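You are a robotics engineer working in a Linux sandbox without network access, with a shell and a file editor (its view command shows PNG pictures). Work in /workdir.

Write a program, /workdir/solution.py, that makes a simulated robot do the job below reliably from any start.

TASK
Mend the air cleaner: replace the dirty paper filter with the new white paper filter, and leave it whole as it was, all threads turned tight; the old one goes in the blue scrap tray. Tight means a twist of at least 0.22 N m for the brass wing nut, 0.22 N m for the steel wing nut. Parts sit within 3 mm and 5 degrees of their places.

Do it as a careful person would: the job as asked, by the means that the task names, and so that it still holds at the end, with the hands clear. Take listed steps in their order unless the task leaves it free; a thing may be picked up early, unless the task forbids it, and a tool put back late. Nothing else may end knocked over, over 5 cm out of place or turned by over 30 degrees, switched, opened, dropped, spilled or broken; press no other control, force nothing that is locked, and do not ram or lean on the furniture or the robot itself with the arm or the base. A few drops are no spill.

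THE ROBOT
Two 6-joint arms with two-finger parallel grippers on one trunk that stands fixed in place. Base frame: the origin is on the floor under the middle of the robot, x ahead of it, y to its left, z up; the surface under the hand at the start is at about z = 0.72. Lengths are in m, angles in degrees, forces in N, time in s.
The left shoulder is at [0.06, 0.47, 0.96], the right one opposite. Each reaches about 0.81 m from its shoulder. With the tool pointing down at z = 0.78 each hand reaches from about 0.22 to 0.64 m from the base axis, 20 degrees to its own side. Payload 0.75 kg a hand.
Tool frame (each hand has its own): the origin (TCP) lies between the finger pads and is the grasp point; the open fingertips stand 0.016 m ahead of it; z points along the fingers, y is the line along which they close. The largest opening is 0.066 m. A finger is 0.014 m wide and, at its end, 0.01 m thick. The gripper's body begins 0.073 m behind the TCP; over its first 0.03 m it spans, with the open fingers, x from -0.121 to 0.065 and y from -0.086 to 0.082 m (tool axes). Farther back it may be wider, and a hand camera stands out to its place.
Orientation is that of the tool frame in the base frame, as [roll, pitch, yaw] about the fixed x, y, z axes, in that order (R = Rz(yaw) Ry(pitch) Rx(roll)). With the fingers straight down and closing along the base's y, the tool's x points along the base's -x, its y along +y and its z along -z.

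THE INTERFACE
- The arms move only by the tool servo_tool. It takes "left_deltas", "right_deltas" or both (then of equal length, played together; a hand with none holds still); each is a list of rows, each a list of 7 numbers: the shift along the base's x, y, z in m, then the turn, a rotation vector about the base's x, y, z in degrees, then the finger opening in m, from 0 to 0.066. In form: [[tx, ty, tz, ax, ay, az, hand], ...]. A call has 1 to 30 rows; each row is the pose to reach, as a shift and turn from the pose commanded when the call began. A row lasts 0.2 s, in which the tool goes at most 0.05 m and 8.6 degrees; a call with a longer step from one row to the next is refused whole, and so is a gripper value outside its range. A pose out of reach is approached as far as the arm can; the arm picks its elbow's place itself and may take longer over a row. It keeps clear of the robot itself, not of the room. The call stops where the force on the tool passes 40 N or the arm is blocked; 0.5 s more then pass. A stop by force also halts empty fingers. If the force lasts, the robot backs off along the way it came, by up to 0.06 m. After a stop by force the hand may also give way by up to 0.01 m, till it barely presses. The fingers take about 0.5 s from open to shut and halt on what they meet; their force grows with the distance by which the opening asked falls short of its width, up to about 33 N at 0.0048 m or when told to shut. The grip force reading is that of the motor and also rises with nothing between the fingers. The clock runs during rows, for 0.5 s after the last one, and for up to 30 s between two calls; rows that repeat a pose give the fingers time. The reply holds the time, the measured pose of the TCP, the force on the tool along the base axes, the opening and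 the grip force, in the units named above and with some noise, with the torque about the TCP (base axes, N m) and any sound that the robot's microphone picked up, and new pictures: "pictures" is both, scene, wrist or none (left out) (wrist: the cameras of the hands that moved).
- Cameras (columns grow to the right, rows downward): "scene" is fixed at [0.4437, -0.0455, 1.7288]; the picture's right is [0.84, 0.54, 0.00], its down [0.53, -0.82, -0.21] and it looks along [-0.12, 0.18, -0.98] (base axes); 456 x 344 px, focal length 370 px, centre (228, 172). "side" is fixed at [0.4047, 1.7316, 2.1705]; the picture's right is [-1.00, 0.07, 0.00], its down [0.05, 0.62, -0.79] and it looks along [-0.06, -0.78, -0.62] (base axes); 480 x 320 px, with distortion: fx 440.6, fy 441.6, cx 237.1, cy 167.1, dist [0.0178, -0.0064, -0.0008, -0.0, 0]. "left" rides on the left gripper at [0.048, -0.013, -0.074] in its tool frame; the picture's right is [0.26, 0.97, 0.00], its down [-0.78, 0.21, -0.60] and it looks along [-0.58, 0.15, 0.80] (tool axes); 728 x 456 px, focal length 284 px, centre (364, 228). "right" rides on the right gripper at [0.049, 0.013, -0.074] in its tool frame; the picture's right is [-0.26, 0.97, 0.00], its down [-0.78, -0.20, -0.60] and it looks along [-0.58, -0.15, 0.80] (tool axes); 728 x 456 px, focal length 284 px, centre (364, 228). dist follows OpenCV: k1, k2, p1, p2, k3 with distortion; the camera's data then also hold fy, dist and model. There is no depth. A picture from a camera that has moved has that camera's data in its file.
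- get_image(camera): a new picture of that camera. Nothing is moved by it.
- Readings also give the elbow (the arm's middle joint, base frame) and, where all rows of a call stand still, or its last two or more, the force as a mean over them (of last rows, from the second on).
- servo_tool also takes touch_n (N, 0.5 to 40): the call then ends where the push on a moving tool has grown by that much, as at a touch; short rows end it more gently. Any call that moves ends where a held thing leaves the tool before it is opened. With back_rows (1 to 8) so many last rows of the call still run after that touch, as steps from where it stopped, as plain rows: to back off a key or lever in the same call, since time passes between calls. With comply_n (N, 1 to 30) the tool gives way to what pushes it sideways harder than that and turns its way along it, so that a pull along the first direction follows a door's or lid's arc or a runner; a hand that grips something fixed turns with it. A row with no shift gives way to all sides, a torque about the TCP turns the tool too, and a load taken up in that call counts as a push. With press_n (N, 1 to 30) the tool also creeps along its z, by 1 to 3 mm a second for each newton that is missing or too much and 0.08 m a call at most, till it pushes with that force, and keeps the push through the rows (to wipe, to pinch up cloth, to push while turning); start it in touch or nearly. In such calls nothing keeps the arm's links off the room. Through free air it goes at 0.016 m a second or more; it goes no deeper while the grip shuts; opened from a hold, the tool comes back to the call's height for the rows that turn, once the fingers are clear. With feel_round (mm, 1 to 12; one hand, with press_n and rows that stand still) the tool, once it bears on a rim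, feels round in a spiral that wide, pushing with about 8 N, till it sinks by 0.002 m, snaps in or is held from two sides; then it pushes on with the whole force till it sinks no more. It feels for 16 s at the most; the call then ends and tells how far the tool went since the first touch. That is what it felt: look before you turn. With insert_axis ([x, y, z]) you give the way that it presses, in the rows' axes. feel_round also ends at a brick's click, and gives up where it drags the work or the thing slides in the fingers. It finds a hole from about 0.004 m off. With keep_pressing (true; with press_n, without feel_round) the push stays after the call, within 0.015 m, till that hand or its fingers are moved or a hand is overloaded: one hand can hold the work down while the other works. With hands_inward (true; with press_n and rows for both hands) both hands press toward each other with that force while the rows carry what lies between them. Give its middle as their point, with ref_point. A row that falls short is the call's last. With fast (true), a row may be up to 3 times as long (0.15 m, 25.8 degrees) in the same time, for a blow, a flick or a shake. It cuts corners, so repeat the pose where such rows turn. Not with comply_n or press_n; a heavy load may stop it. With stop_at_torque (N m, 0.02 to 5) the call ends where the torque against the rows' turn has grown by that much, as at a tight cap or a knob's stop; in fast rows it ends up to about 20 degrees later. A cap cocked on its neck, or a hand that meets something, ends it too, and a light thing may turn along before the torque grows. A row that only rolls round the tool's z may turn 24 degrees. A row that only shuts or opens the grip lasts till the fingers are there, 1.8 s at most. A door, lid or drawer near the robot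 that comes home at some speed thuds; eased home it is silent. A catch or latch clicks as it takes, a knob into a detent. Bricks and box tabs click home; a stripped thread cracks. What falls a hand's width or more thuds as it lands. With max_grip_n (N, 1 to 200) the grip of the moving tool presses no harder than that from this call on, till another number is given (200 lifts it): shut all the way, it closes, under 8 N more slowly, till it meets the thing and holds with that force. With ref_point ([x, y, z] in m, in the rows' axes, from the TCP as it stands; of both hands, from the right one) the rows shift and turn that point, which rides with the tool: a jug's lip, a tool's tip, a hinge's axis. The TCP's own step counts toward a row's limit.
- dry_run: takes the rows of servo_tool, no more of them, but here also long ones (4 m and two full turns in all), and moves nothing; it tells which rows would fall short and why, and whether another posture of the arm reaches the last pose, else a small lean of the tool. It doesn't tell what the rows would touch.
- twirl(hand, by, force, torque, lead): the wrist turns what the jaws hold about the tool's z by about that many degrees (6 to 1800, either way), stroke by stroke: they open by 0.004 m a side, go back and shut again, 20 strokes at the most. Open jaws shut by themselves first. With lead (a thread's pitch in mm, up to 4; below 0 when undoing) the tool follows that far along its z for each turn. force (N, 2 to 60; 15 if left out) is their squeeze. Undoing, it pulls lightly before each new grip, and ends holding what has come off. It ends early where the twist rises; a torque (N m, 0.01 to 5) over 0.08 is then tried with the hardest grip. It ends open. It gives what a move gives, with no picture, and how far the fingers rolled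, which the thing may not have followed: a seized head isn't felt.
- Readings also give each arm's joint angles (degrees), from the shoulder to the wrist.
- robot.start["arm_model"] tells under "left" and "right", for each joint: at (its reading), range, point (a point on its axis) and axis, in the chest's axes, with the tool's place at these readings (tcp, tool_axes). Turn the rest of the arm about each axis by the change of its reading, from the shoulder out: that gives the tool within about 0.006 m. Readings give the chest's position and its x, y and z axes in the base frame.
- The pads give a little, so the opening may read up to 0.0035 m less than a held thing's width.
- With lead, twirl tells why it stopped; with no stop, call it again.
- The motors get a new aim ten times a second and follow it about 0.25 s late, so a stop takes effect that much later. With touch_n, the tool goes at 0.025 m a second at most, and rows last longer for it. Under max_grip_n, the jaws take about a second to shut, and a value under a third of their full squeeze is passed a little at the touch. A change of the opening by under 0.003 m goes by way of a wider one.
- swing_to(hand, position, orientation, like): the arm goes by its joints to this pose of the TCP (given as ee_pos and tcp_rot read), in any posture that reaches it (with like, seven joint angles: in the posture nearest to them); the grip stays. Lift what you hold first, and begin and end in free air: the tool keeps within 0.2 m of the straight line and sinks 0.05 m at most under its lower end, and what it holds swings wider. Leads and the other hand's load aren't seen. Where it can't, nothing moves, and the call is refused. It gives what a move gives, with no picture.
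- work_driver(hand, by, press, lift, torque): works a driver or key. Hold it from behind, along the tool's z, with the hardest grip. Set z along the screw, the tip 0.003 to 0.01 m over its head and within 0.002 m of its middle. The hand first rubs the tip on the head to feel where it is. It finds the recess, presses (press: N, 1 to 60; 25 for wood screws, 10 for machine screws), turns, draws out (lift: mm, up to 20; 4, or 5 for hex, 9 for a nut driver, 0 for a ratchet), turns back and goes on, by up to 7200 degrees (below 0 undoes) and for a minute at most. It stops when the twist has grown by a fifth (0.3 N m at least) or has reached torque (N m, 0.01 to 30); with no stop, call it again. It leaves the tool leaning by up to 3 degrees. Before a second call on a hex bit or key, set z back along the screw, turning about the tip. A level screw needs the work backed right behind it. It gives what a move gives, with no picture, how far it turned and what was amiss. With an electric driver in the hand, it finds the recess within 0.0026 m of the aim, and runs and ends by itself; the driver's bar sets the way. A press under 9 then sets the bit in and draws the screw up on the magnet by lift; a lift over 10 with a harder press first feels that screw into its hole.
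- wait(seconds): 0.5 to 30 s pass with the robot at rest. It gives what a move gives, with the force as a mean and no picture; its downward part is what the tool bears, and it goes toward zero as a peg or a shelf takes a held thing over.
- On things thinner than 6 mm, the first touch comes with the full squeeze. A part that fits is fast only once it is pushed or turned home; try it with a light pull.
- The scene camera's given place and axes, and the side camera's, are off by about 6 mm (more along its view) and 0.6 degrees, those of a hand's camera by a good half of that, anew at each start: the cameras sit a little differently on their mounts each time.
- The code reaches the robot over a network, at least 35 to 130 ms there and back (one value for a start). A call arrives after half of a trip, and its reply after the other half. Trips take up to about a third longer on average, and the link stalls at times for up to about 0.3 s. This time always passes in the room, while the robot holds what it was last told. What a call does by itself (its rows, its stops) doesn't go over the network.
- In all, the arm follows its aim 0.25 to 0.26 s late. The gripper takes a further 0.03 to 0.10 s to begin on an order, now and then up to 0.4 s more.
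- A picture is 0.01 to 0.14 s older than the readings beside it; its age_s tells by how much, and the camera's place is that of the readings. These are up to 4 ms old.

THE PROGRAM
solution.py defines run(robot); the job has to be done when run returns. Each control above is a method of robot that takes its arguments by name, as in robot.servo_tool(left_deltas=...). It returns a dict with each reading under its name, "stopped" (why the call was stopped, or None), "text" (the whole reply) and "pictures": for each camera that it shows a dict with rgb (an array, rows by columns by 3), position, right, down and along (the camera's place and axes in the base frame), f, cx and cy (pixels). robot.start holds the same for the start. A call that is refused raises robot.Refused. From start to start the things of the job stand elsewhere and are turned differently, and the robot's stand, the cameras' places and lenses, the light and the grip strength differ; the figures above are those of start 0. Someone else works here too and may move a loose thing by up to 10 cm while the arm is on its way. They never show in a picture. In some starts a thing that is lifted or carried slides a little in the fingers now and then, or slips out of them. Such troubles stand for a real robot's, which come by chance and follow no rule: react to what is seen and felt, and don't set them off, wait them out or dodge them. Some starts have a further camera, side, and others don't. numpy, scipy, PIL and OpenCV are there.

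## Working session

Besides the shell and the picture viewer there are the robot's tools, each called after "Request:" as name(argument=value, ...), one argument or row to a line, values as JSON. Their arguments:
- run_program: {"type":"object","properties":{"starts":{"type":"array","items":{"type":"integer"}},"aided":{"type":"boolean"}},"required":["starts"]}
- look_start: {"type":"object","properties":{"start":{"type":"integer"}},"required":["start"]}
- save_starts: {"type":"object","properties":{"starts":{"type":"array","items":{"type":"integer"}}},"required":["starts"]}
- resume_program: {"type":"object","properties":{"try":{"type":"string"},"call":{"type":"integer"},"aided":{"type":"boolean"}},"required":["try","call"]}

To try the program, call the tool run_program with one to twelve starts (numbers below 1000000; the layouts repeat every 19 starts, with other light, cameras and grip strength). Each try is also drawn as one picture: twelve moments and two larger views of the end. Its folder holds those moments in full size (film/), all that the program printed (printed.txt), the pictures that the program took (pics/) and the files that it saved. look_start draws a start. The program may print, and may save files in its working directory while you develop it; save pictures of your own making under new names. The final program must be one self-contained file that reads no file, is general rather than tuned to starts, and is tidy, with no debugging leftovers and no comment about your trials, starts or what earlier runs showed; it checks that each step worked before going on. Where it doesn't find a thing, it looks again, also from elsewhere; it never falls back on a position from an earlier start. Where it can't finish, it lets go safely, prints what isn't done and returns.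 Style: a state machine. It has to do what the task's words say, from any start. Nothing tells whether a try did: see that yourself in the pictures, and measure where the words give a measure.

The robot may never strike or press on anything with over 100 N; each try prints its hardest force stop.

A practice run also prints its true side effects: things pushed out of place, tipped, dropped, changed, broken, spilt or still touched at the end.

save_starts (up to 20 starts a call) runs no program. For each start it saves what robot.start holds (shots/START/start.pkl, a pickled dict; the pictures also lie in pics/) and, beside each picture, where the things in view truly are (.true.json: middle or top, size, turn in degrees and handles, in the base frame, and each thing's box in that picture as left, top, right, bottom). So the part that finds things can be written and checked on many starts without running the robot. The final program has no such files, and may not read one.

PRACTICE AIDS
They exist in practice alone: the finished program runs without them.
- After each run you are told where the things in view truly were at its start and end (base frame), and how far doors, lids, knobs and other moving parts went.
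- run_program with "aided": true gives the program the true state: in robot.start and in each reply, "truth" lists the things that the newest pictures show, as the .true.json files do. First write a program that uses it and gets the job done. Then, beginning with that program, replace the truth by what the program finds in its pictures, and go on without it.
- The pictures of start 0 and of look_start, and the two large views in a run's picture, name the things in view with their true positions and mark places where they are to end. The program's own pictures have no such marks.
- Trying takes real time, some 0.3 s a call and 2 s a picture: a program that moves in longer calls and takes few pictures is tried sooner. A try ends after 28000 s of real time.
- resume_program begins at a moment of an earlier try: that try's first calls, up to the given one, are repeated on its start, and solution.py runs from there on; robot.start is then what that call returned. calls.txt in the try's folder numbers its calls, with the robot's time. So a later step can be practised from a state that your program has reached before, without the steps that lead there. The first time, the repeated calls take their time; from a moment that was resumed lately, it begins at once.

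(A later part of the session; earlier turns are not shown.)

```bash
cd /workdir && wc -l src/*.py && cat src/a_base.py src/f_arm.py
```

```text
   79 src/a_base.py
  303 src/b_view.py
   52 src/c_fingers.py
  176 src/d_things.py
  243 src/f_arm.py
   90 src/g_eye.py
  166 src/h_world.py
   95 src/i_plan.py
  462 src/j_job.py
 1666 total
import copy
from collections import Counter
from dataclasses import dataclass
from enum import Enum, auto

import cv2
import numpy as np
from scipy.spatial.transform import Rotation

UP = np.array([0.0, 0.0, 1.0])


# ---------------------------------------------------------------- geometry

def turn(vector):
    """Rotation matrix of a rotation vector in radians."""
    return cv2.Rodrigues(np.asarray(vector, float))[0]


def turn_vector(matrix):
    return Rotation.from_matrix(matrix).as_rotvec()


def about_z(degrees):
    return turn(UP * np.radians(degrees))


def about_y(degrees):
    return turn([0, np.radians(degrees), 0])


def unit(v):
    return v / np.maximum(np.linalg.norm(v, axis=-1, keepdims=True), 1e-12)


def wrap(angle, period=360.0):
    return (angle + period / 2) % period - period / 2


def bearing(v):
    return float(np.degrees(np.arctan2(v[1], v[0])))


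def angle_between(a, b):
    return float(np.degrees(np.arccos(np.clip(unit(a) @ unit(b), -1, 1))))


def tilt_onto(a, b):
    """The smallest rotation that takes direction a to direction b."""
    return turn(unit(np.cross(a, b)) * np.radians(angle_between(a, b)))


class Pose:
    def __init__(self, pos=(0, 0, 0), rot=None):
        self.pos = np.array(pos, float)
        self.rot = np.eye(3) if rot is None else np.array(rot, float)

    def __matmul__(self, other):
        return Pose(self.at(other.pos), self.rot @ other.rot)

    def at(self, points):
        return np.asarray(points, float) @ self.rot.T + self.pos

    def inverse(self):
        return Pose(-self.pos @ self.rot, self.rot.T)

    def shifted(self, step):
        return Pose(self.pos + step, self.rot)

    def turned(self, rot, pivot):
        return Pose(pivot + rot @ (self.pos - pivot), rot @ self.rot)

    @property
    def axis(self):
        return self.rot[:, 2]

    @property
    def yaw(self):
        return bearing(self.rot[:, 0])


# ---------------------------------------------------------------- arms

WAIST, SHOULDER, ELBOW, FOREARM, WRIST, ROLL = range(6)
WIDE = 0.066
FINGERS_DOWN = np.diag([-1.0, 1.0, -1.0])
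STRETCH = 0.59  # the farthest that a wrist is taken from its shoulder in free moves


class Trouble(Exception):
    """A step did not do what it should."""


class Link:
    """The robot, with its newest readings."""

    def __init__(self, robot):
        self.robot = robot
        self.readings = dict(robot.start)

    def call(self, name, **arguments):
        try:
            reply = getattr(self.robot, name)(**arguments)
        except self.robot.Refused as refusal:
            raise Trouble(f"the robot refused {name}: {refusal}") from refusal
        self.readings.update(reply)
        return reply


class Chain:
    """An arm's six joints. Angles are in degrees, and a rising roll turns a nut tight."""

    def __init__(self, start, side):
        model = start["arm_model"][side]
        points = np.array([*model["point"], model["tcp"]]) + start["chest position"]
        self.shoulder = points[1]
        self.upper, self.fore, self.hand = np.linalg.norm(points[[3, 5, 7]] - points[[1, 3, 5]], axis=1)
        crank = model["at"][3] - angle_between(points[3] - points[1], points[5] - points[3])
        self.low, self.high = np.array(model["range"])[[0, 1, 3, 4, 5, 6]].T + [0, crank, -crank, 0, 0, 0]

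    def forward(self, angles):
        upper = about_z(angles[WAIST]) @ about_y(angles[SHOULDER])
        fore = upper @ about_y(angles[ELBOW])
        hand = fore @ about_z(angles[FOREARM]) @ about_y(angles[WRIST]) @ about_z(angles[ROLL])
        return Pose(self.shoulder + (self.upper * upper + self.fore * fore + self.hand * hand)[:, 2], hand)

    def inverse(self, pose):
        wrist = self.wrist(pose)
        elbow = np.arccos(np.clip((wrist @ wrist - self.upper ** 2 - self.fore ** 2) / (2 * self.upper * self.fore),
                                  -1, 1))
        shoulder = angle_between(wrist, UP) - bearing([self.upper + self.fore * np.cos(elbow),
                                                       self.fore * np.sin(elbow)])
        hand = (about_z(bearing(wrist)) @ about_y(shoulder + np.degrees(elbow))).T @ pose.rot
        return np.array([bearing(wrist), shoulder, np.degrees(elbow), bearing(hand[:, 2]),
                         angle_between(hand[:, 2], UP), bearing([-hand[2, 0], hand[2, 1]])])

    def wrist(self, pose):
        return pose.pos - self.hand * pose.axis - self.shoulder

    def azimuth(self, point):
        return bearing(point - self.shoulder)

    def reaches(self, pose, stretch=STRETCH):
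        if not 0.2 < np.linalg.norm(self.wrist(pose)) <= stretch:
            return False
        angles = self.inverse(pose)
        return bool(np.all((angles > self.low + 4) & (angles < self.high - 4)))

    def eased(self, pose, stretch=STRETCH):
        """The pose, leant just enough to bring the wrist within reach."""
        hinge = np.radians(unit(np.cross(pose.axis, pose.pos - self.shoulder)))
        for lean in np.arange(0, 60, 0.5):
            leant = Pose(pose.pos, turn(hinge * lean) @ pose.rot)
            if np.linalg.norm(self.wrist(leant)) <= stretch:
                return leant
        return pose


class Arm:
    """One arm. Each joint trails its command by an amount that depends on the way it is going: `lag` holds that
    for both ways and is learnt from the readings. `sag` is the hand's tilt that the readings don't show."""

    def __init__(self, link, side):
        self.link, self.side = link, side
        self.chain = Chain(link.robot.start, side)
        self.lag = np.array([[-0.17, -2.0, -1.0, -0.13, -0.33, -0.25], [0.14, -0.1, 0.0, 0.13, 0.22, 0.22]])
        self.way = np.ones(6, int)
        self.sag = np.zeros(3)
        self.command = self.meant = self.angles
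        self.opening = WIDE

    def read(self, name):
        return self.link.readings[f"{self.side}_{name}"]

    @property
    def angles(self):
        rot = Rotation.from_euler("xyz", self.read("tcp_rot"), degrees=True).as_matrix()
        return self.chain.inverse(Pose(self.read("ee_pos"), rot))

    @property
    def pose(self):
        return self.pose_at(self.angles)

    @property
    def twist(self):
        """The torque with which the hand turns clockwise."""
        return float(-self.pose.axis @ self.read("moment"))

    def sagged(self, pose, share=1.0):
        return Pose(pose.pos, turn(about_z(self.chain.azimuth(pose.pos)) @ self.sag * share) @ pose.rot)

    def pose_at(self, angles):
        return self.sagged(self.chain.forward(angles))

    def level(self, seen_up):
        """Learns the sag from the direction in which an upright thing seems to stand."""
        self.sag = self.sag + about_z(-self.chain.azimuth(self.pose.pos)) @ turn_vector(tilt_onto(seen_up, UP))

    def send(self, rows, **options):
        """Plays rows. Returns whether a stop on torque ended them; any other early end is trouble."""
        reply = self.link.call("servo_tool", **{f"{self.side}_deltas": np.array(rows, float).tolist()},
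                               pictures="none", **options)
        if reply["stopped"] or "as far as the arm can" in reply["text"]:
            self.command = self.meant = self.angles
            if "torque grew" not in str(reply["stopped"]):
                raise Trouble(f"the {self.side} arm stopped: {reply['stopped'] or 'out of reach'}")
        return bool(reply["stopped"])

    def play(self, commands, hold=1):
        commands = list(commands) + [commands[-1]] * hold
        for batch in np.array_split(commands, (len(commands) + 20) // 21):
            first = self.chain.forward(self.command)
            aims = [self.chain.forward(command) for command in batch]
            self.send([[*(aim.pos - first.pos), *np.degrees(turn_vector(aim.rot @ first.rot.T)), self.opening]
                       for aim in aims])
            self.command = batch[-1]

    def follow(self, path, learn=True):
        """Takes the joints along a list of angles."""
        commands, asked = [self.command], np.zeros(6, bool)
        for angles in path:
            going = np.abs(angles - self.meant) > 0.02
            self.way = np.where(going, angles > self.meant, self.way).astype(int)
            self.meant = np.where(going, angles, self.meant)
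            asked |= going
            commands += self.rows_between(commands[-1], np.where(going, angles + self.lag[self.way, range(6)],
                                                                 commands[-1]))
        self.play(commands[1:])
        if learn:
            self.lag[self.way, range(6)] += 0.3 * asked * np.clip(self.meant - self.angles, -1, 1)
            self.lag = np.sort(np.clip(self.lag, -4, 4), axis=0)
            self.meant = self.angles

    def rows_between(self, a, b):
        start, end = self.chain.forward(a), self.chain.forward(b)
        count = int(max(np.linalg.norm(end.pos - start.pos) / 0.047,
                        np.degrees(np.linalg.norm(turn_vector(end.rot @ start.rot.T))) / 8.3)) + 1
        return list(np.linspace(a, b, count + 1)[1:])

    def move(self, *goals, step=0.03, learn=True):
        """Takes the tool along straight lines through the goals."""
        path = [self.meant]
        for goal in goals:
            goal = self.chain.eased(self.sagged(goal, -1), 0.601)
            start, first, last = self.chain.forward(path[-1]), path[-1], self.chain.inverse(goal)
            if not self.chain.reaches(goal, 0.602):
                raise Trouble(f"the {self.side} arm cannot reach {np.round(goal.pos, 3)}")
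            swing = turn_vector(tilt_onto(start.axis, goal.axis))
            count = int(max(np.linalg.norm(goal.pos - start.pos) / step,
                            np.degrees(np.linalg.norm(swing)) / 5, abs(last[ROLL] - first[ROLL]) / 6.5)) + 1
            for share in np.linspace(0, 1, count + 1)[1:]:
                angles = self.chain.inverse(Pose(start.pos + (goal.pos - start.pos) * share,
                                                 turn(swing * share) @ start.rot))
                angles[ROLL] = first[ROLL] + (last[ROLL] - first[ROLL]) * share
                path.append(angles)
        self.follow(path[1:], learn)

    def swing(self, goal):
        """Goes to a pose in free air, after which the command is known exactly."""
        self.link.call("swing_to", hand=self.side, position=goal.pos.tolist(), like=list(self.read("joint angles")),
                       orientation=Rotation.from_matrix(goal.rot).as_euler("xyz", degrees=True).tolist())
        self.command, self.meant = self.chain.inverse(goal), self.angles

    def steps_to(self, point, target):
        """The turns of shoulder, forearm and wrist that bring a point of the tool onto a target close by,
        and how far each of them moves it."""
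        angles = self.angles
        here = self.pose_at(angles).at(point)
        joints = np.eye(6)[[SHOULDER, FOREARM, WRIST]]
        motions = np.array([self.pose_at(angles + 0.1 * joint).at(point) - here for joint in joints]) / 0.1
        steps = np.linalg.solve(motions.T, target - here)
        return joints * steps[:, None], np.abs(steps) * np.linalg.norm(motions, axis=1)

    def trim(self, point, target, across, along=np.inf):
        """Brings a point of the tool onto a target; without `along`, onto the shoulder's arc through it."""
        for _ in range(10):
            steps, sizes = self.steps_to(point, target)
            wrong = sizes > [along, across, across]
            if not wrong.any():
                return
            self.meant = self.angles
            self.follow([self.meant + np.clip(wrong @ steps, -2, 2)])

    def dip(self, point, rise):
        """Raises or lowers a point of the tool a little by the shoulder alone, which cannot stray sideways."""
        self.meant = self.angles
        step = self.steps_to(point, self.pose.at(point) + UP * rise)[0][0]
        self.follow([self.meant + step * share for share in (0.33, 0.67, 1)], learn=False)

    def slide(self, goal, step, push=8.0):
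        """Goes straight up or down to a pose, step by step. Returns False if the tool meets something on the way.
        The push at which it gives up includes the joints' friction, which is higher on the way up."""
        start = self.pose_at(self.meant).pos
        way = unit(goal.pos - start)
        push += 7 * (way[2] > 0)
        for pos in np.linspace(start, goal.pos, int(np.linalg.norm(goal.pos - start) / step) + 2)[1:]:
            before = self.pose.pos
            self.move(Pose(pos, goal.rot), learn=False)
            force, slowed = -way[2] * self.read("contact_force")[2], (self.pose.pos - before) @ way < 0.5 * step
            if force > (push if slowed else push + 5) or (pos - self.pose.pos) @ way > 0.02:
                return False
        return True

    def relax(self):
        """Stops pushing, wherever the tool is."""
        self.meant = self.angles
        self.play(self.rows_between(self.command, self.meant + self.lag.mean(0)), hold=0)

    def grip(self, opening, force=200.0):
        self.opening = opening
        self.send([[0, 0, 0, 0, 0, 0, opening]] * 2, max_grip_n=force)
        return self.read("width")

    def spin(self, rows, shift=np.zeros(3), **options):
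        """Plays rows of (roll, share of the shift, opening). Returns whether a stop on torque ended them."""
        aim = self.chain.forward(self.command)
        roll, share, self.opening = rows[-1]
        if self.send([[*(shift * share), *(aim.axis * roll), opening] for roll, share, opening in rows], **options):
            return True
        self.command = self.chain.inverse(aim.shifted(shift * share)) + np.eye(6)[ROLL] * roll
        self.meant = self.angles
        return False
```

```bash
cd /workdir && cat src/j_job.py
```

```text
# ---------------------------------------------------------------- the job

TIGHT_TWIST = 0.45  # N m beyond the wrist's own friction
MOST_TROUBLES = 3  # with any one part


class State(Enum):
    SURVEY = auto()
    CHOOSE = auto()
    GRASP = auto()
    UNSCREW = auto()
    LIFT_OFF = auto()
    SET_DOWN = auto()
    PICK_UP = auto()
    PUT_ON = auto()
    TIGHTEN = auto()
    CHECK = auto()
    RECOVER = auto()
    LEAVE = auto()
    END = auto()


class Job:
    """The state machine. Each state is a method that returns the next state or raises Trouble."""

    def __init__(self, robot):
        self.link = Link(robot)
        self.hands = [Hand(self.link, side) for side in ("left", "right")]
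        self.cleaner, self.bench = Cleaner(), Bench()
        self.planner = Planner(self.hands, self.cleaner, self.bench)
        self.tray = self.part = self.plan = self.scene_shift = None
        self.finished = set()  # the parts that are where they are to end
        self.troubles = Counter()
        self.state = self.failed = State.SURVEY

    @property
    def hand(self):
        return self.plan.hand

    @property
    def fitting(self):
        return OLD_FILTER in self.finished

    def step(self):
        try:
            self.state = getattr(self, self.state.name.lower())()
        except Trouble as trouble:
            print(f"{self.state.name}: {trouble}")
            self.troubles[self.part] += 1
            if self.state is not State.RECOVER:
                self.failed = self.state
            self.state = State.LEAVE if self.troubles[self.part] > MOST_TROUBLES else State.RECOVER

    # ------------------------------------------------------------ looking round and choosing

    def survey(self):
        """Finds the cleaner, the tray and the loose parts, and maps the bench."""
        for hand in self.hands:
            hand.rest()
        scene = View(self.link.call("get_image", camera="scene")["pictures"]["scene"])
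        middle = Pose([0.45, 0, BENCH_Z])
        if self.scene_shift is None:
            rough = find_standing(scene, self.cleaner.thing, middle, 0.42)
            if rough is None:
                raise Trouble("the cleaner is not to be seen")
            self.cleaner.pose = Pose(rough.pos, about_z(rough.yaw))
        lost = self.part if self.part not in (None, *self.cleaner.parts, *self.bench.standing) else None
        views = []
        for hand in reversed(self.hands):
            self.use(hand)
            for ahead, aside in ((-0.03, 0.14), (0.06, 0.3)):
                point = self.cleaner.pose.pos + [ahead, aside * hand.outward, 0.3]
                hand.go(hand.chain.eased(grasp_pose(point, 0, 0)))
                if ahead < 0 and lost and self.cleaner.bears(hand, lost):
                    return State.CHOOSE
                views.append(self.inspect(hand) if ahead < 0 else hand.look())
        if self.scene_shift is None:
            self.scene_shift = (self.cleaner.pose.pos - rough.pos) * [1, 1, 0]
        scene.camera = scene.camera.shifted(self.scene_shift)
        if not self.fitting:
            self.tray = self.seek([scene] + views, TRAY, self.tray)
        for part in (NEW_FILTER, *TAKING_ORDER):
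            if part not in self.cleaner.parts and part not in self.finished:
                self.bench.standing[part] = self.seek(views + [scene], part, self.bench.standing.get(part))
        self.bench.draw([scene] + views, self.cleaner.pose)
        return State.CHOOSE

    def seek(self, views, thing, known):
        """Finds a thing on the bench, first where it was and then anywhere."""
        for centre, reach in ([(known.pos, 0.025)] if known else []) + [(self.cleaner.pose.pos, 0.45)]:
            for view in views:
                pose = find_standing(view, thing, Pose([*centre[:2], BENCH_Z]), reach, 0.006)
                if pose is not None:
                    return Pose([*pose.pos[:2], BENCH_Z], about_z(pose.yaw))
        raise Trouble(f"the {thing.name} is not to be seen")

    def choose(self):
        """Picks the next part, the hand for it and its way."""
        on = self.cleaner.parts
        if self.fitting:
            self.part = next((part for part in FITTING_ORDER if part not in self.finished), None)
        else:
            self.part = next((part for part in TAKING_ORDER if part in on), OLD_FILTER)
        if self.part is None:
            return State.LEAVE
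        if self.fitting and self.part in on and self.part.is_round and self.cleaner.seats(self.part):
            return State.CHECK
        self.plan = self.plan_for(self.part) or self.plan_round_about(self.part)
        if self.plan is None:
            raise Trouble(f"no hand can take the {self.part.name} to its next place")
        return State.GRASP if self.part in on else State.PICK_UP

    def spots_for(self, part):
        if part is OLD_FILTER:
            return self.tray.at(grid([0, -0.012, 0.012], [0, -0.012, 0.012], [0.004]))
        return self.bench.spots(part, self.cleaner.pose, self.kept_free())

    def plan_for(self, part):
        """The direct way for a part, if there is one."""
        if part is NEW_FILTER or self.fitting:
            return self.planner.to_cleaner(part)
        return self.planner.to_bench(part, self.spots_for(part))

    def plan_round_about(self, part):
        """A way to a spot from which the other hand, or the same in another posture, can take a part on."""
        takers = list(self.planner.at_cleaner(part))
        if part is OLD_FILTER:
            takers = [(hand, lean) for hand in self.hands for lean in (20, 30, 0)
                      if self.planner.at_bench(hand, lean, part, self.spots_for(part))]
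        return self.planner.to_takers(part, self.bench.spots(part, self.cleaner.pose, self.kept_free()), takers)

    def kept_free(self):
        """Points that the hands will need for the two filters while the other parts stand on the bench."""
        points = np.zeros((0, 3))
        for part in (OLD_FILTER, NEW_FILTER):
            plan = part not in self.finished and part is not self.part and self.plan_for(part)
            for stop in (plan.take, plan.leave) if plan else ():
                if stop.spot is not None:
                    tool = grasp_pose(stop.spot + UP * part.pad, stop.heading, plan.lean)
                    points = np.vstack([points, tool.at(hand_outline(WIDE))])
        return points

    def use(self, hand):
        for other in self.hands:
            if other is not hand:
                other.rest()

    def inspect(self, hand):
        """Looks at the cleaner, and farther round its place if it isn't there."""
        view = self.cleaner.inspect(hand)
        if view is None:
            found = find_standing(hand.look(), self.cleaner.thing, self.cleaner.pose, 0.13, 0.008)
            if found is not None:
                self.cleaner.pose = found
                view = self.cleaner.inspect(hand)
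        if view is None:
            raise Trouble("the cleaner is not where it was")
        return view

    def see_on_cleaner(self):
        self.inspect(self.hand)
        part, pose = self.part, self.cleaner.parts[self.part]
        if part.pitch:
            pose = Pose(UP * np.clip(pose.pos[2] - 0.001, part.seat, part.seat + part.travel), about_z(pose.yaw))
        return self.cleaner.pose @ pose

    def see_on_bench(self):
        view, known = self.hand.look(), self.bench.standing[self.part]
        for reach in (0.025, 0.13):
            pose = find_standing(view, self.part, Pose(known.pos), reach, 0.006)
            if pose is not None:
                self.bench.standing[self.part] = pose
                return pose
        raise Trouble(f"the {self.part.name} is not where it was")

    # ------------------------------------------------------------ taking hold

    def take_hold(self, pose, see):
        """Closes in on a part, looking again on the way down, and grips it."""
        hand, part = self.hand, self.part
        self.use(hand)
        hand.opening = part.opening
        above = part.height - part.pad + 0.014 if part.is_round else 0.012
        heights = [max(0.07, BENCH_Z + STUD_TOP + 0.03 - pose.pos[2] - part.pad) if part in self.cleaner.parts
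                   else 0.09, above + 0.02, above]
        for height in heights + [above] * 3:
            goal = self.grasp_at(pose)
            hand.go(hand.chain.eased(goal.shifted(UP * height), 0.595))
            before, pose = pose, see()
            if height == above and np.linalg.norm(pose.pos - before.pos) < 0.004:
                break
        else:
            raise Trouble(f"the {part.name} is seen at a new place each time")
        point = pose.at(UP * part.pad)
        hand.trim(PAD, point + UP * (hand.pose.at(PAD) - point)[2], 0.001)
        hand.slide(Pose(point - hand.pose.rot @ PAD, hand.pose.rot), 0.008)
        if (hand.pose.at(PAD) - point)[2] > 0.005:
            raise Trouble(f"the fingers do not get down beside the {part.name}")
        hand.trim(PAD, point, 0.0006, 0.002 if part.is_round else 0.0011)
        hand.grip(0, part.squeeze)
        self.correct_grip()
        hand.part, hand.hold = part, hand.pose.inverse() @ pose
        hand.hold.pos[1] = 0
        hand.relax()

    def correct_grip(self):
        """Takes a nut anew, higher or lower, where the fingers have closed on what is under it or over it."""
        hand, part = self.hand, self.part
        for _ in range(0 if part.is_round else 3):
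            if hand.grips(part):
                break
            target = hand.pose.at(PAD) + UP * np.copysign(0.0025, hand.read("width") - part.width)
            hand.grip(part.opening)
            hand.trim(PAD, target, 0.0008, 0.001)
            hand.grip(0, part.squeeze)
        if not hand.grips(part):
            raise Trouble(f"the fingers did not close on the {part.name} as they should")

    def grasp_at(self, pose):
        heading = self.plan.take.heading
        spin = 0 if self.part.is_round else wrap(pose.yaw - heading, 180)
        if self.plan.take.spot is not None:
            spin -= np.clip(spin, -16, 16)
        return grasp_pose(pose.at(UP * self.part.pad), heading, self.plan.lean, spin)

    def carry_on(self):
        self.hand.see_hold(self.hand.look())
        return State.PUT_ON if self.plan.leave.spot is None else State.SET_DOWN

    def grasp(self):
        """Grips the uppermost part on the cleaner."""
        self.take_hold(self.cleaner.place_of(self.part), self.see_on_cleaner)
        del self.cleaner.parts[self.part]
        if self.part.is_round:
            return State.LIFT_OFF
        return State.TIGHTEN if self.fitting else State.UNSCREW

    def pick_up(self):
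        hand, part = self.hand, self.part
        self.take_hold(self.bench.standing[part], self.see_on_bench)
        del self.bench.standing[part]
        hand.move(hand.pose.shifted(UP * 0.03), step=0.01)
        return self.carry_on()

    def let_go(self):
        """Opens the fingers and draws them off upward. Returns where the part was left."""
        hand = self.hand
        pose, hand.part = hand.part and hand.held, None
        hand.relax()
        hand.grip(self.part.opening)
        hand.move(hand.pose.shifted(UP * 0.035), step=0.008)
        return pose

    # ------------------------------------------------------------ nuts

    def regrip(self, roll, height):
        """Takes the nut anew half a turn further back, with the hand kept on its axis and at its height."""
        hand = self.hand
        middle = hand.chain.forward(hand.command - hand.lag.mean(0)).pos
        shift = 0.3 * (hand.pose.pos - middle) * [1, 1, 0] + UP * np.clip(0.7 * (height - hand.pose.pos[2]),
                                                                       -0.0015, 0.0015)
        over = roll * 1.04
        rows = [(over * share, 0, self.part.opening) for share in np.linspace(0, 1, 10)]
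        hand.spin(rows + [(roll, 1, self.part.opening)] * 2 + [(roll, 1, 0)], shift, max_grip_n=self.part.squeeze)
        self.correct_grip()

    def turn_to(self, roll, pace, **options):
        """Turns the held nut till the last joint is at an angle. Returns whether a stop on torque ended that."""
        change = roll - self.hand.command[ROLL]
        shares = np.linspace(0, 1, int(abs(change) / pace) + 2)[1:]
        return self.hand.spin([(change * share, 0, 0) for share in shares], **options)

    def unscrew(self):
        """Turns a nut off its thread."""
        hand, nut = self.hand, self.part
        height = hand.pose.pos[2]
        top = height + nut.seat + nut.travel - self.height
        self.turn_to(-90, 10)
        for _ in range(round(2 * (top - height) / nut.pitch) + 2):
            height = min(height + nut.pitch / 2, top)
            self.regrip(180, height)
            self.turn_to(-90, 22)
        self.regrip(180, top)
        self.turn_to(0, 22)
        hand.hold = hand.pose.inverse() @ self.cleaner.pose @ Pose(UP * (nut.seat + nut.travel))
        hand.hold.pos[:2] = 0
        return State.LIFT_OFF

    def tighten(self):
        """Runs the held nut down its thread and turns it tight."""
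        hand, nut = self.hand, self.part
        seat = hand.pose.pos[2] + self.cleaner.pose.pos[2] + nut.seat - hand.held.pos[2]
        height = hand.pose.pos[2]
        friction = []
        for _ in range(int(2 * nut.travel / nut.pitch) + 8):
            stopped = self.turn_to(90, 9, stop_at_torque=0.1)
            idle = float(np.clip(np.median(friction or [0.1]), 0.03, 0.2))
            if (stopped or hand.twist > idle + 0.12) and self.creep(idle):
                break
            friction.append(hand.twist)
            if hand.command[ROLL] > 70:
                height = max(height - nut.pitch / 2, seat)
                self.regrip(-180, height)
        else:
            raise Trouble(f"the {nut.name} does not come tight")
        self.cleaner.parts[nut] = Pose(UP * nut.seat)
        self.let_go()
        return State.CHECK

    def creep(self, idle):
        """Turns on in small steps till the twist is high enough. Returns False if the nut still runs freely."""
        hand, free = self.hand, 0
        while free < 4 and hand.command[ROLL] < 165:
            missing = idle + TIGHT_TWIST - hand.twist
            if missing < 0:
                return True
            free = free + 1 if hand.twist < idle + 0.05 else 0
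            hand.spin([(min(0.5 + 4 * missing, 2.2), 0, 0)] * 2)
        return False

    # ------------------------------------------------------------ along the stud

    def on_axis(self, height, offset=(0, 0)):
        """The point for the held part's origin at a height on the cleaner."""
        filter_on = self.part is SLEEVE and (self.cleaner.parts.get(OLD_FILTER) or self.cleaner.parts.get(NEW_FILTER))
        middle = filter_on.pos[:2] if filter_on else np.zeros(2)
        return self.cleaner.pose.at([*(middle + offset), height])

    @property
    def height(self):
        """How high the held part's origin is on the cleaner."""
        return self.hand.held.pos[2] - self.cleaner.pose.pos[2]

    def slide_to(self, height, step=0.007):
        return self.hand.slide(self.hand.carrying(self.on_axis(height), self.hand.pose.rot), step)

    def pass_gate(self, gate, mouth, way):
        """Takes the held part up (way 1) or down (-1) through the place where it fits closely."""
        hand, part = self.hand, self.part
        round_about = 1.3 * part.play * circle(1.0, 0, 6)[0][[0, 2, 4, 1, 3, 5], :2]
        for offset in np.vstack([np.zeros((3, 2)), round_about]):
            hand.move(hand.carrying(self.on_axis(gate - way * 0.0045, offset), hand.pose.rot), step=0.005)
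            self.cleaner.inspect(hand, 0.006)
            point = hand.hold.at(UP * mouth)
            hand.trim(point, self.on_axis(gate + mouth, offset), min(0.0005, 0.35 * part.play))
            hand.dip(point, gate + way * 0.008 - self.height)
            if way * (self.height - gate) > 0.003:
                return
        raise Trouble(f"the {part.name} does not pass along the stud")

    def lift_off(self):
        """Lifts the held part off the stud."""
        hand, part = self.hand, self.part
        self.cleaner.inspect(hand, 0.006)
        if part is SLEEVE and self.height + part.height < part.gate:
            self.pass_gate(part.gate - part.height - 0.002, part.height, 1)
        if not self.slide_to(STUD_TOP + 0.012):
            raise Trouble(f"the {part.name} does not come off")
        return self.carry_on()

    def put_on(self):
        """Takes the held part down the stud to its seat, or a nut to the start of its thread."""
        hand, part, plan = self.hand, self.part, self.plan
        rot = grasp_pose(np.zeros(3), plan.leave.heading, plan.lean).rot
        if part.is_round:
            aside = unit(rot[:, 1] * [1, 1, 0]) * 0.11
            aside *= np.sign(aside @ (hand.chain.shoulder - self.cleaner.pose.pos))
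            hand.go(hand.chain.eased(hand.carrying(self.on_axis(STUD_TOP + 0.025) + aside, rot)))
            self.inspect(hand)
        hand.go(hand.chain.eased(hand.carrying(self.on_axis(STUD_TOP + 0.025), rot), 0.595))
        if part.is_round:
            self.cleaner.inspect(hand, 0.008)
        else:
            self.inspect(hand)
        hand.move(hand.carrying(self.on_axis(STUD_TOP + 0.01), rot), step=0.01)
        for height in [h for h in (0.155, 0.125, part.gate + 0.008) if part.gate + 0.007 < h < STUD_TOP]:
            if not self.slide_to(height):
                raise Trouble(f"the {part.name} meets something over the cleaner")
            self.cleaner.inspect(hand, 0.008)
        self.pass_gate(part.gate, part.mouth, -1)
        rest = part.seat + part.travel
        if self.height < rest + 0.012 or self.slide_to(rest + 0.01):
            self.slide_to(rest - 0.007, 0.004)
        if self.height > rest + (0.0045 if part.pitch else 0.003):
            raise Trouble(f"the {part.name} does not go down to its seat")
        if part.pitch:
            hand.relax()
            return State.TIGHTEN
        self.cleaner.parts[part] = Pose(UP * part.seat)
        self.let_go()
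        return State.CHECK

    def check(self):
        """Sees that the part just fitted sits where it belongs."""
        self.inspect(next(hand for hand in self.hands if not hand.resting))
        if not self.cleaner.seats(self.part):
            raise Trouble(f"the {self.part.name} is not on its seat")
        self.finished.add(self.part)
        return State.CHOOSE

    # ------------------------------------------------------------ on the bench

    def set_down(self):
        """Stands the held part on its spot, the dirty filter in the tray."""
        hand, part, spot = self.hand, self.part, self.plan.leave.spot
        rot = grasp_pose(np.zeros(3), self.plan.leave.heading, self.plan.lean).rot
        hand.go(hand.carrying(spot + UP * 0.055, rot))
        hand.see_hold(hand.look())
        hand.move(hand.carrying(spot + UP * 0.04, rot))
        if not hand.slide(hand.carrying(spot + UP * 0.012, rot), 0.01):
            raise Trouble(f"something is in the way of the {part.name}")
        if hand.slide(hand.carrying(spot - UP * 0.02, rot), 0.003):
            raise Trouble(f"nothing bears the {part.name}")
        self.bench.standing[part] = self.let_go()
        pose = self.see_on_bench()
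        if part is OLD_FILTER and hand.look().share(pose.at(circle(0.037, 0.003)[0])[None], blue)[0] > 0.45:
            self.finished.add(part)
        return State.CHOOSE

    # ------------------------------------------------------------ trouble and the end

    def recover(self):
        """Gets the hand out of trouble. A part that it still holds is tried again or put down; else all is looked
        at anew."""
        hand = self.plan and self.hand
        if hand and hand.has_part:
            on_stud = np.linalg.norm((hand.held.pos - self.cleaner.pose.pos)[:2]) < 0.015 and self.height < STUD_TOP
            if self.failed is State.PUT_ON and (not on_stud or self.slide_to(STUD_TOP + 0.012)):
                return State.PUT_ON if self.troubles[self.part] % 2 else self.find_other_spot()
            if not on_stud:
                return self.find_other_spot()
            if self.part.is_round:
                self.slide_to(self.part.seat - 0.007)
        if hand and not hand.resting:
            self.let_go()
        return State.SURVEY

    def find_other_spot(self):
        if self.plan.leave.spot is not None:
            self.bench.shun(self.plan.leave.spot)
        spots = self.bench.spots(self.part, self.cleaner.pose, self.kept_free())
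        leave = self.planner.at_bench(self.hand, self.plan.lean, self.part, spots)
        if leave is None:
            raise Trouble(f"there is no room for the {self.part.name}")
        self.plan.leave = leave
        return State.SET_DOWN

    def leave(self):
        missing = [part.name for part in (OLD_FILTER, *FITTING_ORDER) if part not in self.finished]
        if not missing:
            for hand in self.hands:
                hand.rest()
        print("not done: " + ", ".join(missing) if missing else "the air cleaner is mended")
        return State.END


def run(robot):
    job = Job(robot)
    while job.state is not State.END:
        job.step()
```

```bash
cd /workdir && cat src/g_eye.py src/h_world.py src/i_plan.py
```

```text
PAD = np.array([0, 0, 0.008])  # where the finger pads bear, in the tool's frame


def grasp_pose(point, heading, lean, spin=0.0):
    """The tool with its pads at a point. Its camera looks toward the heading, and a positive lean brings
    the camera over the point."""
    rot = about_z(heading) @ about_y(lean) @ about_z(spin) @ FINGERS_DOWN
    return Pose(point - rot @ PAD, rot)


class Hand(Arm):
    """An arm with its camera, whose place on the hand is measured from where the fingers show,
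    and with the part that it holds."""

    def __init__(self, link, side):
        super().__init__(link, side)
        self.outward = 1 if side == "left" else -1
        self.mount = self.pose.inverse() @ View(link.robot.start["pictures"][side]).camera
        self.calibrated = self.levelled = self.resting = False
        self.part = self.hold = None

    def look(self):
        view = View(self.link.call("get_image", camera=self.side)["pictures"][self.side])
        view.camera = self.pose @ self.mount
        if not self.calibrated and self.part is None:
            fingers = find_fingers(view, self.pose, self.read("width"))
            if fingers is not None:
                self.mount, self.calibrated = fingers.inverse() @ view.camera, True
                view.camera = self.pose @ self.mount
        view.blind = finger_mask(view, self.pose, self.read("width"))
        return view

    @property
    def held(self):
        return self.pose @ self.hold

    def grips(self, part):
        return -0.004 < self.read("width") - part.width < 0.005

    @property
    def has_part(self):
        return self.part is not None and self.grips(self.part)

    def carrying(self, point, rot):
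        """The tool's pose, turned nearly as given, in which the held part stands upright on a point."""
        rot = tilt_onto(rot @ self.hold.axis, UP) @ rot
        return Pose(point - rot @ self.hold.pos, rot)

    def play(self, commands, hold=1):
        super().play(commands, hold)
        if self.part and not self.has_part:
            raise Trouble(f"the {self.part.name} has slipped out of the fingers")

    def hold_fits(self, view):
        """Fits of the held part: first as it was held, then as it may have slid and swung between the pads."""
        part, pivot = self.part, UP * self.part.pad
        for across, swings in ((0.004, (0, -3, 3)), (0.012, (0, -6, 6, -12, 12, -20, 20))):
            for swing in swings:
                guess = self.held.turned(turn(self.pose.rot[:, 1] * np.radians(swing)), self.pose.at(PAD))
                if not part.is_round:
                    near = sight_shifts(view, guess.at(pivot), across / 2, across / 2, 0.002)
                    guess = best_yaw(view, part.shape, guess, near)
                yield from locate(view, part.shape, guess, pivot, across, 3 if part.is_round else 1.5)

    def see_hold(self, view):
        """Measures how the part lies in the fingers."""
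        pose, support = best_of(self.hold_fits(view), 0.8 if self.part.is_round else 0.7)
        if not self.has_part or support < 0.45:
            raise Trouble(f"the {self.part.name} is not in the fingers as it should be")
        self.hold = self.pose.inverse() @ pose

    def go(self, goal):
        """Goes to a pose by way of a height at which the hand and its load clear everything."""
        here = self.pose
        self.resting = False
        if np.linalg.norm((goal.pos - here.pos)[:2]) < 0.025:
            return self.move(goal)
        height = BENCH_Z + STUD_TOP + 0.025 + (np.linalg.norm(self.hold.pos) if self.part else 0.03)
        corners = [self.chain.eased(pose.shifted(UP * (height - pose.pos[2])))
                   for pose in (here, goal) if pose.pos[2] < height - 0.005]
        return self.move(*corners, goal)

    def rest(self):
        if not self.resting:
            if self.pose.pos[2] < 1.0:
                self.move(self.chain.eased(self.pose.shifted(UP * (1.02 - self.pose.pos[2]))))
            self.swing(Pose([0.28, 0.55 * self.outward, 1.05], FINGERS_DOWN))
            self.resting = True


# ---------------------------------------------------------------- the cleaner and the bench

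TAKING_ORDER = (STEEL_NUT, COVER, SLEEVE, BRASS_NUT, OLD_FILTER)
FITTING_ORDER = (NEW_FILTER, BRASS_NUT, SLEEVE, COVER, STEEL_NUT)


class Cleaner:
    """Where the cleaner stands, and the poses of the parts on it in its own frame."""

    def __init__(self):
        self.pose = None
        self.parts = {part: Pose(UP * part.seat) for part in reversed(TAKING_ORDER)}

    @property
    def showing(self):
        return [part for part in self.parts if COVER not in self.parts or part in (COVER, STEEL_NUT)]

    def shape(self, parts):
        return sum((part.shape.placed(self.parts[part]) for part in parts), Shape())

    @property
    def thing(self):
        """The cleaner as it looks now."""
        top = next((part for part in (COVER, OLD_FILTER, NEW_FILTER) if part in self.parts), None)
        if top is None:
            return BASE
        paints = [(radius, z + top.seat, *rest) for radius, z, *rest in top.paints] + BASE.paints[1:]
        return Thing(BASE.name, BASE.shape + self.shape(self.showing), BASE.radius, top.seat + top.height,
                     top.rings, paints, is_round=False)

    def place_of(self, part):
        return self.pose @ self.parts[part]

    def seats(self, part):
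        pos = self.parts[part].pos
        return np.linalg.norm(pos[:2]) < 0.0026 and abs(pos[2] - part.seat) < 0.002

    def find(self, view, across, tilt):
        """The cleaner's pose in a hand camera's picture, or None."""
        thing = self.thing
        firm, top = set(thing.shape.names) - {"wings", "foam"}, UP * thing.height
        for rings in (None, thing.rings) if tilt < 3 else (thing.rings,):
            pose, support = best_of(locate(view, thing.shape, self.pose, top, across, max(tilt, 3 * bool(rings)),
                                           firm, rings), 0.8)
            if support > 0.6:
                return fit(view.behind(self.shape(self.showing), pose), BASE.shape, pose, top, 0.0006, 0.3, (2, 2))[0]
        return None

    def inspect(self, hand, across=0.015):
        """Measures the cleaner, its parts and the held part in a new picture. Returns the picture if it shows
        the cleaner."""
        view = hand.look()
        if hand.part:
            hand.see_hold(view.behind(self.thing.shape, self.pose))
            view = view.behind(hand.part.shape, hand.held)
        pose = self.find(view, across, 1.5) if hand.levelled else self.find(view, 0.055, 7)
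        if pose is None:
            return None
        for part in self.showing:
            self.see_part(view, pose, part, self.parts[part].pos[2] + span(0.003, 0.001))
        seen = hand.pose.inverse() @ pose
        hand.level(pose.axis)
        self.pose, hand.levelled, view.camera = hand.pose @ seen, True, hand.pose @ hand.mount
        return view

    def see_part(self, view, base, part, heights):
        """Measures a part on the stud, near one of some heights. Returns whether it is there."""
        view = view.behind(BASE.shape + self.shape([other for other in self.showing if other is not part]), base)
        guess, pivot, slack = base @ Pose(UP * np.mean(heights)), UP * part.pad, 0.003 if part.is_round else 0.0005
        shifts = grid(span(slack, 0.0006), span(slack, 0.0006), heights - np.mean(heights)) @ base.rot.T
        if part.is_round:
            starts = likely_poses(view, part.shape, guess, shifts, 0.0012, count=5)
        else:
            starts = [best_yaw(view, part.shape, guess, shifts, step=6)]
        pose, support = best_of(fit(view, part.shape, start, pivot, (0.001, 0.001, 0.002), (0.3, 0.3, 5), (3, 2, 2))
                                for start in starts)
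        seen = support > 0.45 and part.painted(view, pose, np.zeros((1, 3)), 1)[0][0]
        if seen:
            self.parts[part] = base.inverse() @ pose
        return seen

    def bears(self, hand, part):
        """Looks whether a part whose place is not known is on the stud."""
        self.parts[part] = Pose(UP * part.seat)
        view = self.inspect(hand)
        if view is None or not self.see_part(view, self.pose, part, np.arange(part.seat, STUD_TOP, 0.0012)):
            del self.parts[part]
        return part in self.parts


def hand_outline(opening):
    """Points on the low parts of a hand, in the tool's frame."""
    finger = [(x * side, (opening / 2 + out) * flank, z)
              for x, out, z in ((0.007, 0, 0.016), (0.007, 0.01, 0.016), (0.015, 0.02, -0.02), (0.025, 0.037, -0.032),
                                (0.025, 0.06, -0.05)) for side in (-1, 1) for flank in (-1, 1)]
    return np.vstack([finger, grid(np.linspace(-0.121, 0.065, 9), np.linspace(-0.086, 0.086, 9), [-0.063])])


class Bench:
    """A map of the bench: where it is bare, how high the rest may be, and which parts stand on it."""

    CELL = 0.005
    XS, YS = np.arange(0.1, 0.85, CELL), np.arange(-0.8, 0.8, CELL)

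    def __init__(self):
        self.cells = grid(self.XS, self.YS, [BENCH_Z]).reshape(len(self.XS), len(self.YS), 3)
        self.bare = self.blue = np.zeros(self.cells.shape[:2], bool)
        self.heights = self.room = None
        self.standing = {}

    def draw(self, views, cleaner):
        """Makes the map from pictures."""
        self.bare = self.blue = np.zeros_like(self.bare)
        for view in views:
            pixels = view.project(self.cells)
            r, g, b = np.moveaxis(view.sample(pixels), -1, 0)
            seen = view.clear(pixels) & (unit(view.camera.pos - self.cells)[..., 2] > 0.55)
            wood = seen & wooden(r, g, b)
            if wood.any():
                self.bare = self.bare | wood & (g > 0.68 * np.percentile(g[wood], 70))
            self.blue = self.blue | seen & blue(r, g, b)
        self.bare = cv2.medianBlur(self.bare.astype(np.uint8), 3) > 0
        taken = (np.cumsum(self.bare, axis=0) > 0) & ~self.bare
        for part, pose in self.standing.items():
            taken &= self.distance_to(pose.pos) > part.radius + 0.03
        bulky = cv2.morphologyEx((taken & ~self.blue & (self.distance_to(cleaner.pos) > 0.16)).astype(np.uint8),
                                 cv2.MORPH_OPEN, np.ones((17, 17), np.uint8))
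        heights = np.where(bulky, 0.25, np.where(self.blue, 0.038, np.where(taken, 0.055, -0.005)))
        self.heights = cv2.dilate(heights.astype(np.float32), cv2.getStructuringElement(cv2.MORPH_ELLIPSE, (5, 5)))
        self.room = cv2.distanceTransform(self.bare.astype(np.uint8), cv2.DIST_L2, 5) * self.CELL

    def shun(self, spot):
        self.room = np.minimum(self.room, self.distance_to(spot))

    def distance_to(self, point):
        return np.linalg.norm(self.cells[..., :2] - point[:2], axis=-1)

    def admits(self, hand, tool, part, cleaner=None, margin=0.02):
        """Whether a hand, open for a part, is clear of the robot's deck and the things on the bench in a pose."""
        points = tool.at(hand_outline(part.opening))
        wrist = hand.chain.wrist(tool) + hand.chain.shoulder
        if np.any((points[:, 0] < 0.15) & (points[:, 2] < 0.915)) or (wrist[0] < 0.275 and wrist[2] < 0.98):
            return False
        rows, cols = np.round((points[:, :2] - [self.XS[0], self.YS[0]]) / self.CELL).astype(int).T
        floor = self.heights[rows.clip(0, len(self.XS) - 1), cols.clip(0, len(self.YS) - 1)]
        posts = [(pose, other) for other, pose in self.standing.items() if other is not part]
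        for pose, thing in posts + ([(cleaner, BASE)] if cleaner else []):
            near = np.linalg.norm(points[:, :2] - pose.pos[:2], axis=1) < thing.radius + margin
            floor = np.maximum(floor, np.where(near, thing.height + 0.008, -1))
        return bool(np.all(points[:, 2] > BENCH_Z + floor))

    def spots(self, part, cleaner, kept_free):
        """Bare places for a part, best first: near the cleaner, with room round them, and out of the way of
        the points that are kept free."""
        room = self.room.copy()
        for other, pose in self.standing.items():
            if other is not part:
                room = np.minimum(room, self.distance_to(pose.pos) - other.radius - 0.02)
        for point in kept_free[kept_free[:, 2] < BENCH_Z + part.height + 0.01]:
            room = np.minimum(room, self.distance_to(point))
        spare = (room - part.radius)[::3, ::3]
        cost = self.distance_to(cleaner.pos)[::3, ::3] - 4 * np.minimum(spare, 0.05)
        good = spare > 0.014
        return self.cells[::3, ::3][good][np.argsort(cost[good])]


# ---------------------------------------------------------------- choosing a hand and its postures

@dataclass
class Stop:
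    """A place at which a hand takes or leaves a part: a spot on the bench, or the cleaner."""
    heading: float
    spot: np.ndarray = None


@dataclass
class Plan:
    """How one hand carries a part from one stop to another."""
    hand: Hand
    lean: float
    take: Stop
    leave: Stop


class Planner:
    """Finds hands, leans, headings and spots that are within reach and clear of everything."""

    def __init__(self, hands, cleaner, bench):
        self.hands, self.cleaner, self.bench = hands, cleaner, bench

    def at_cleaner(self, part):
        """The hands and leans in which a part can be held from its seat to above the stud, best first,
        each with its stop."""
        if part.pitch:
            postures, stretch = [(-lean, 0) for lean in (0, 2, 4, 6, 8, 10)], 0.595
        else:
            postures = [(lean, 180 + twist) for lean in (20, 28, 35, 40) for twist in (-25, 25, -45, 45, -65, 65)]
            postures, stretch = postures + [(0, twist) for twist in (0, -30, 30, -60, 60, -90, 90)], STRETCH
        foot, found = self.cleaner.pose.pos, {}
        for lean, twist in postures:
            for hand in sorted(self.hands, key=lambda hand: np.linalg.norm(foot - hand.chain.shoulder)):
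                heading = hand.chain.azimuth(foot) + twist
                low, high = (grasp_pose(foot + UP * (z + part.pad), heading, lean)
                             for z in (part.seat, STUD_TOP + (0.004 if part.pitch else 0.012)))
                if all(hand.chain.reaches(pose, stretch) for pose in (low, high)) and \
                        (part.pitch or self.bench.admits(hand, low, part)):
                    found.setdefault((hand, lean), Stop(heading))
        return found

    def at_bench(self, hand, lean, part, spots, yaw=None, margin=0.02):
        """The first of some spots at which a hand can hold a part, along its wings if their yaw is given."""
        near = np.linalg.norm((spots - hand.chain.shoulder)[:, :2], axis=1) < 0.58 + abs(lean) / 300
        for spot in spots[near][:120]:
            usual = hand.chain.azimuth(spot) + (155 if lean > 0 else 0)
            if yaw is None:
                headings = sorted(usual + span(165, 15), key=lambda heading: abs(heading - usual))
            else:
                ends = sorted((yaw, yaw + 180), key=lambda heading: abs(wrap(heading - usual)))
                headings = [end + twist for twist in (0, -8, 8, -16, 16) for end in ends]
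            for heading in headings:
                low = grasp_pose(spot + UP * part.pad, heading, lean)
                if all(hand.chain.reaches(low.shifted(UP * z), 0.6 - margin) for z in (-0.01, 0.06)) and \
                        abs(hand.chain.inverse(low)[ROLL]) < 160 and \
                        self.bench.admits(hand, low, part, self.cleaner.pose, margin):
                    return Stop(heading, spot)
        return None

    def where_it_stands(self, hand, lean, part):
        pose = self.bench.standing[part]
        spots, yaw = np.array([[*pose.pos[:2], BENCH_Z]]), None if part.is_round else pose.yaw
        return self.at_bench(hand, lean, part, spots, yaw) or self.at_bench(hand, lean, part, spots, yaw, 0.008)

    def takes(self, part):
        """The hands and leans in which a part can be taken from where it is, best first, each with its stop."""
        if part in self.cleaner.parts:
            return self.at_cleaner(part)
        pose = self.bench.standing[part]
        spots, yaw = np.array([[*pose.pos[:2], BENCH_Z]]), None if part.is_round else pose.yaw
        postures = [*self.at_cleaner(part), *((hand, lean) for lean in (20, 0, 30, -20, -35) for hand in self.hands)]
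        found = {}
        for margin in (0.02, 0.008):
            for hand, lean in postures:
                if stop := self.at_bench(hand, lean, part, spots, yaw, margin):
                    found.setdefault((hand, lean), stop)
        return found

    def to_cleaner(self, part):
        leaves = self.at_cleaner(part)
        return next((Plan(*posture, take, leaves[posture]) for posture, take in self.takes(part).items()
                     if posture in leaves), None)

    def to_bench(self, part, spots):
        return next((Plan(*posture, take, leave) for posture, take in self.takes(part).items()
                     if (leave := self.at_bench(*posture, part, spots))), None)

    def to_takers(self, part, spots, takers):
        """A way to one of the spots at which one of some hands, each with its lean, can take a part on."""
        good = [any(self.at_bench(*posture, part, spot[None]) for posture in takers) for spot in spots[:100]]
        return self.to_bench(part, spots[:100][good])
```

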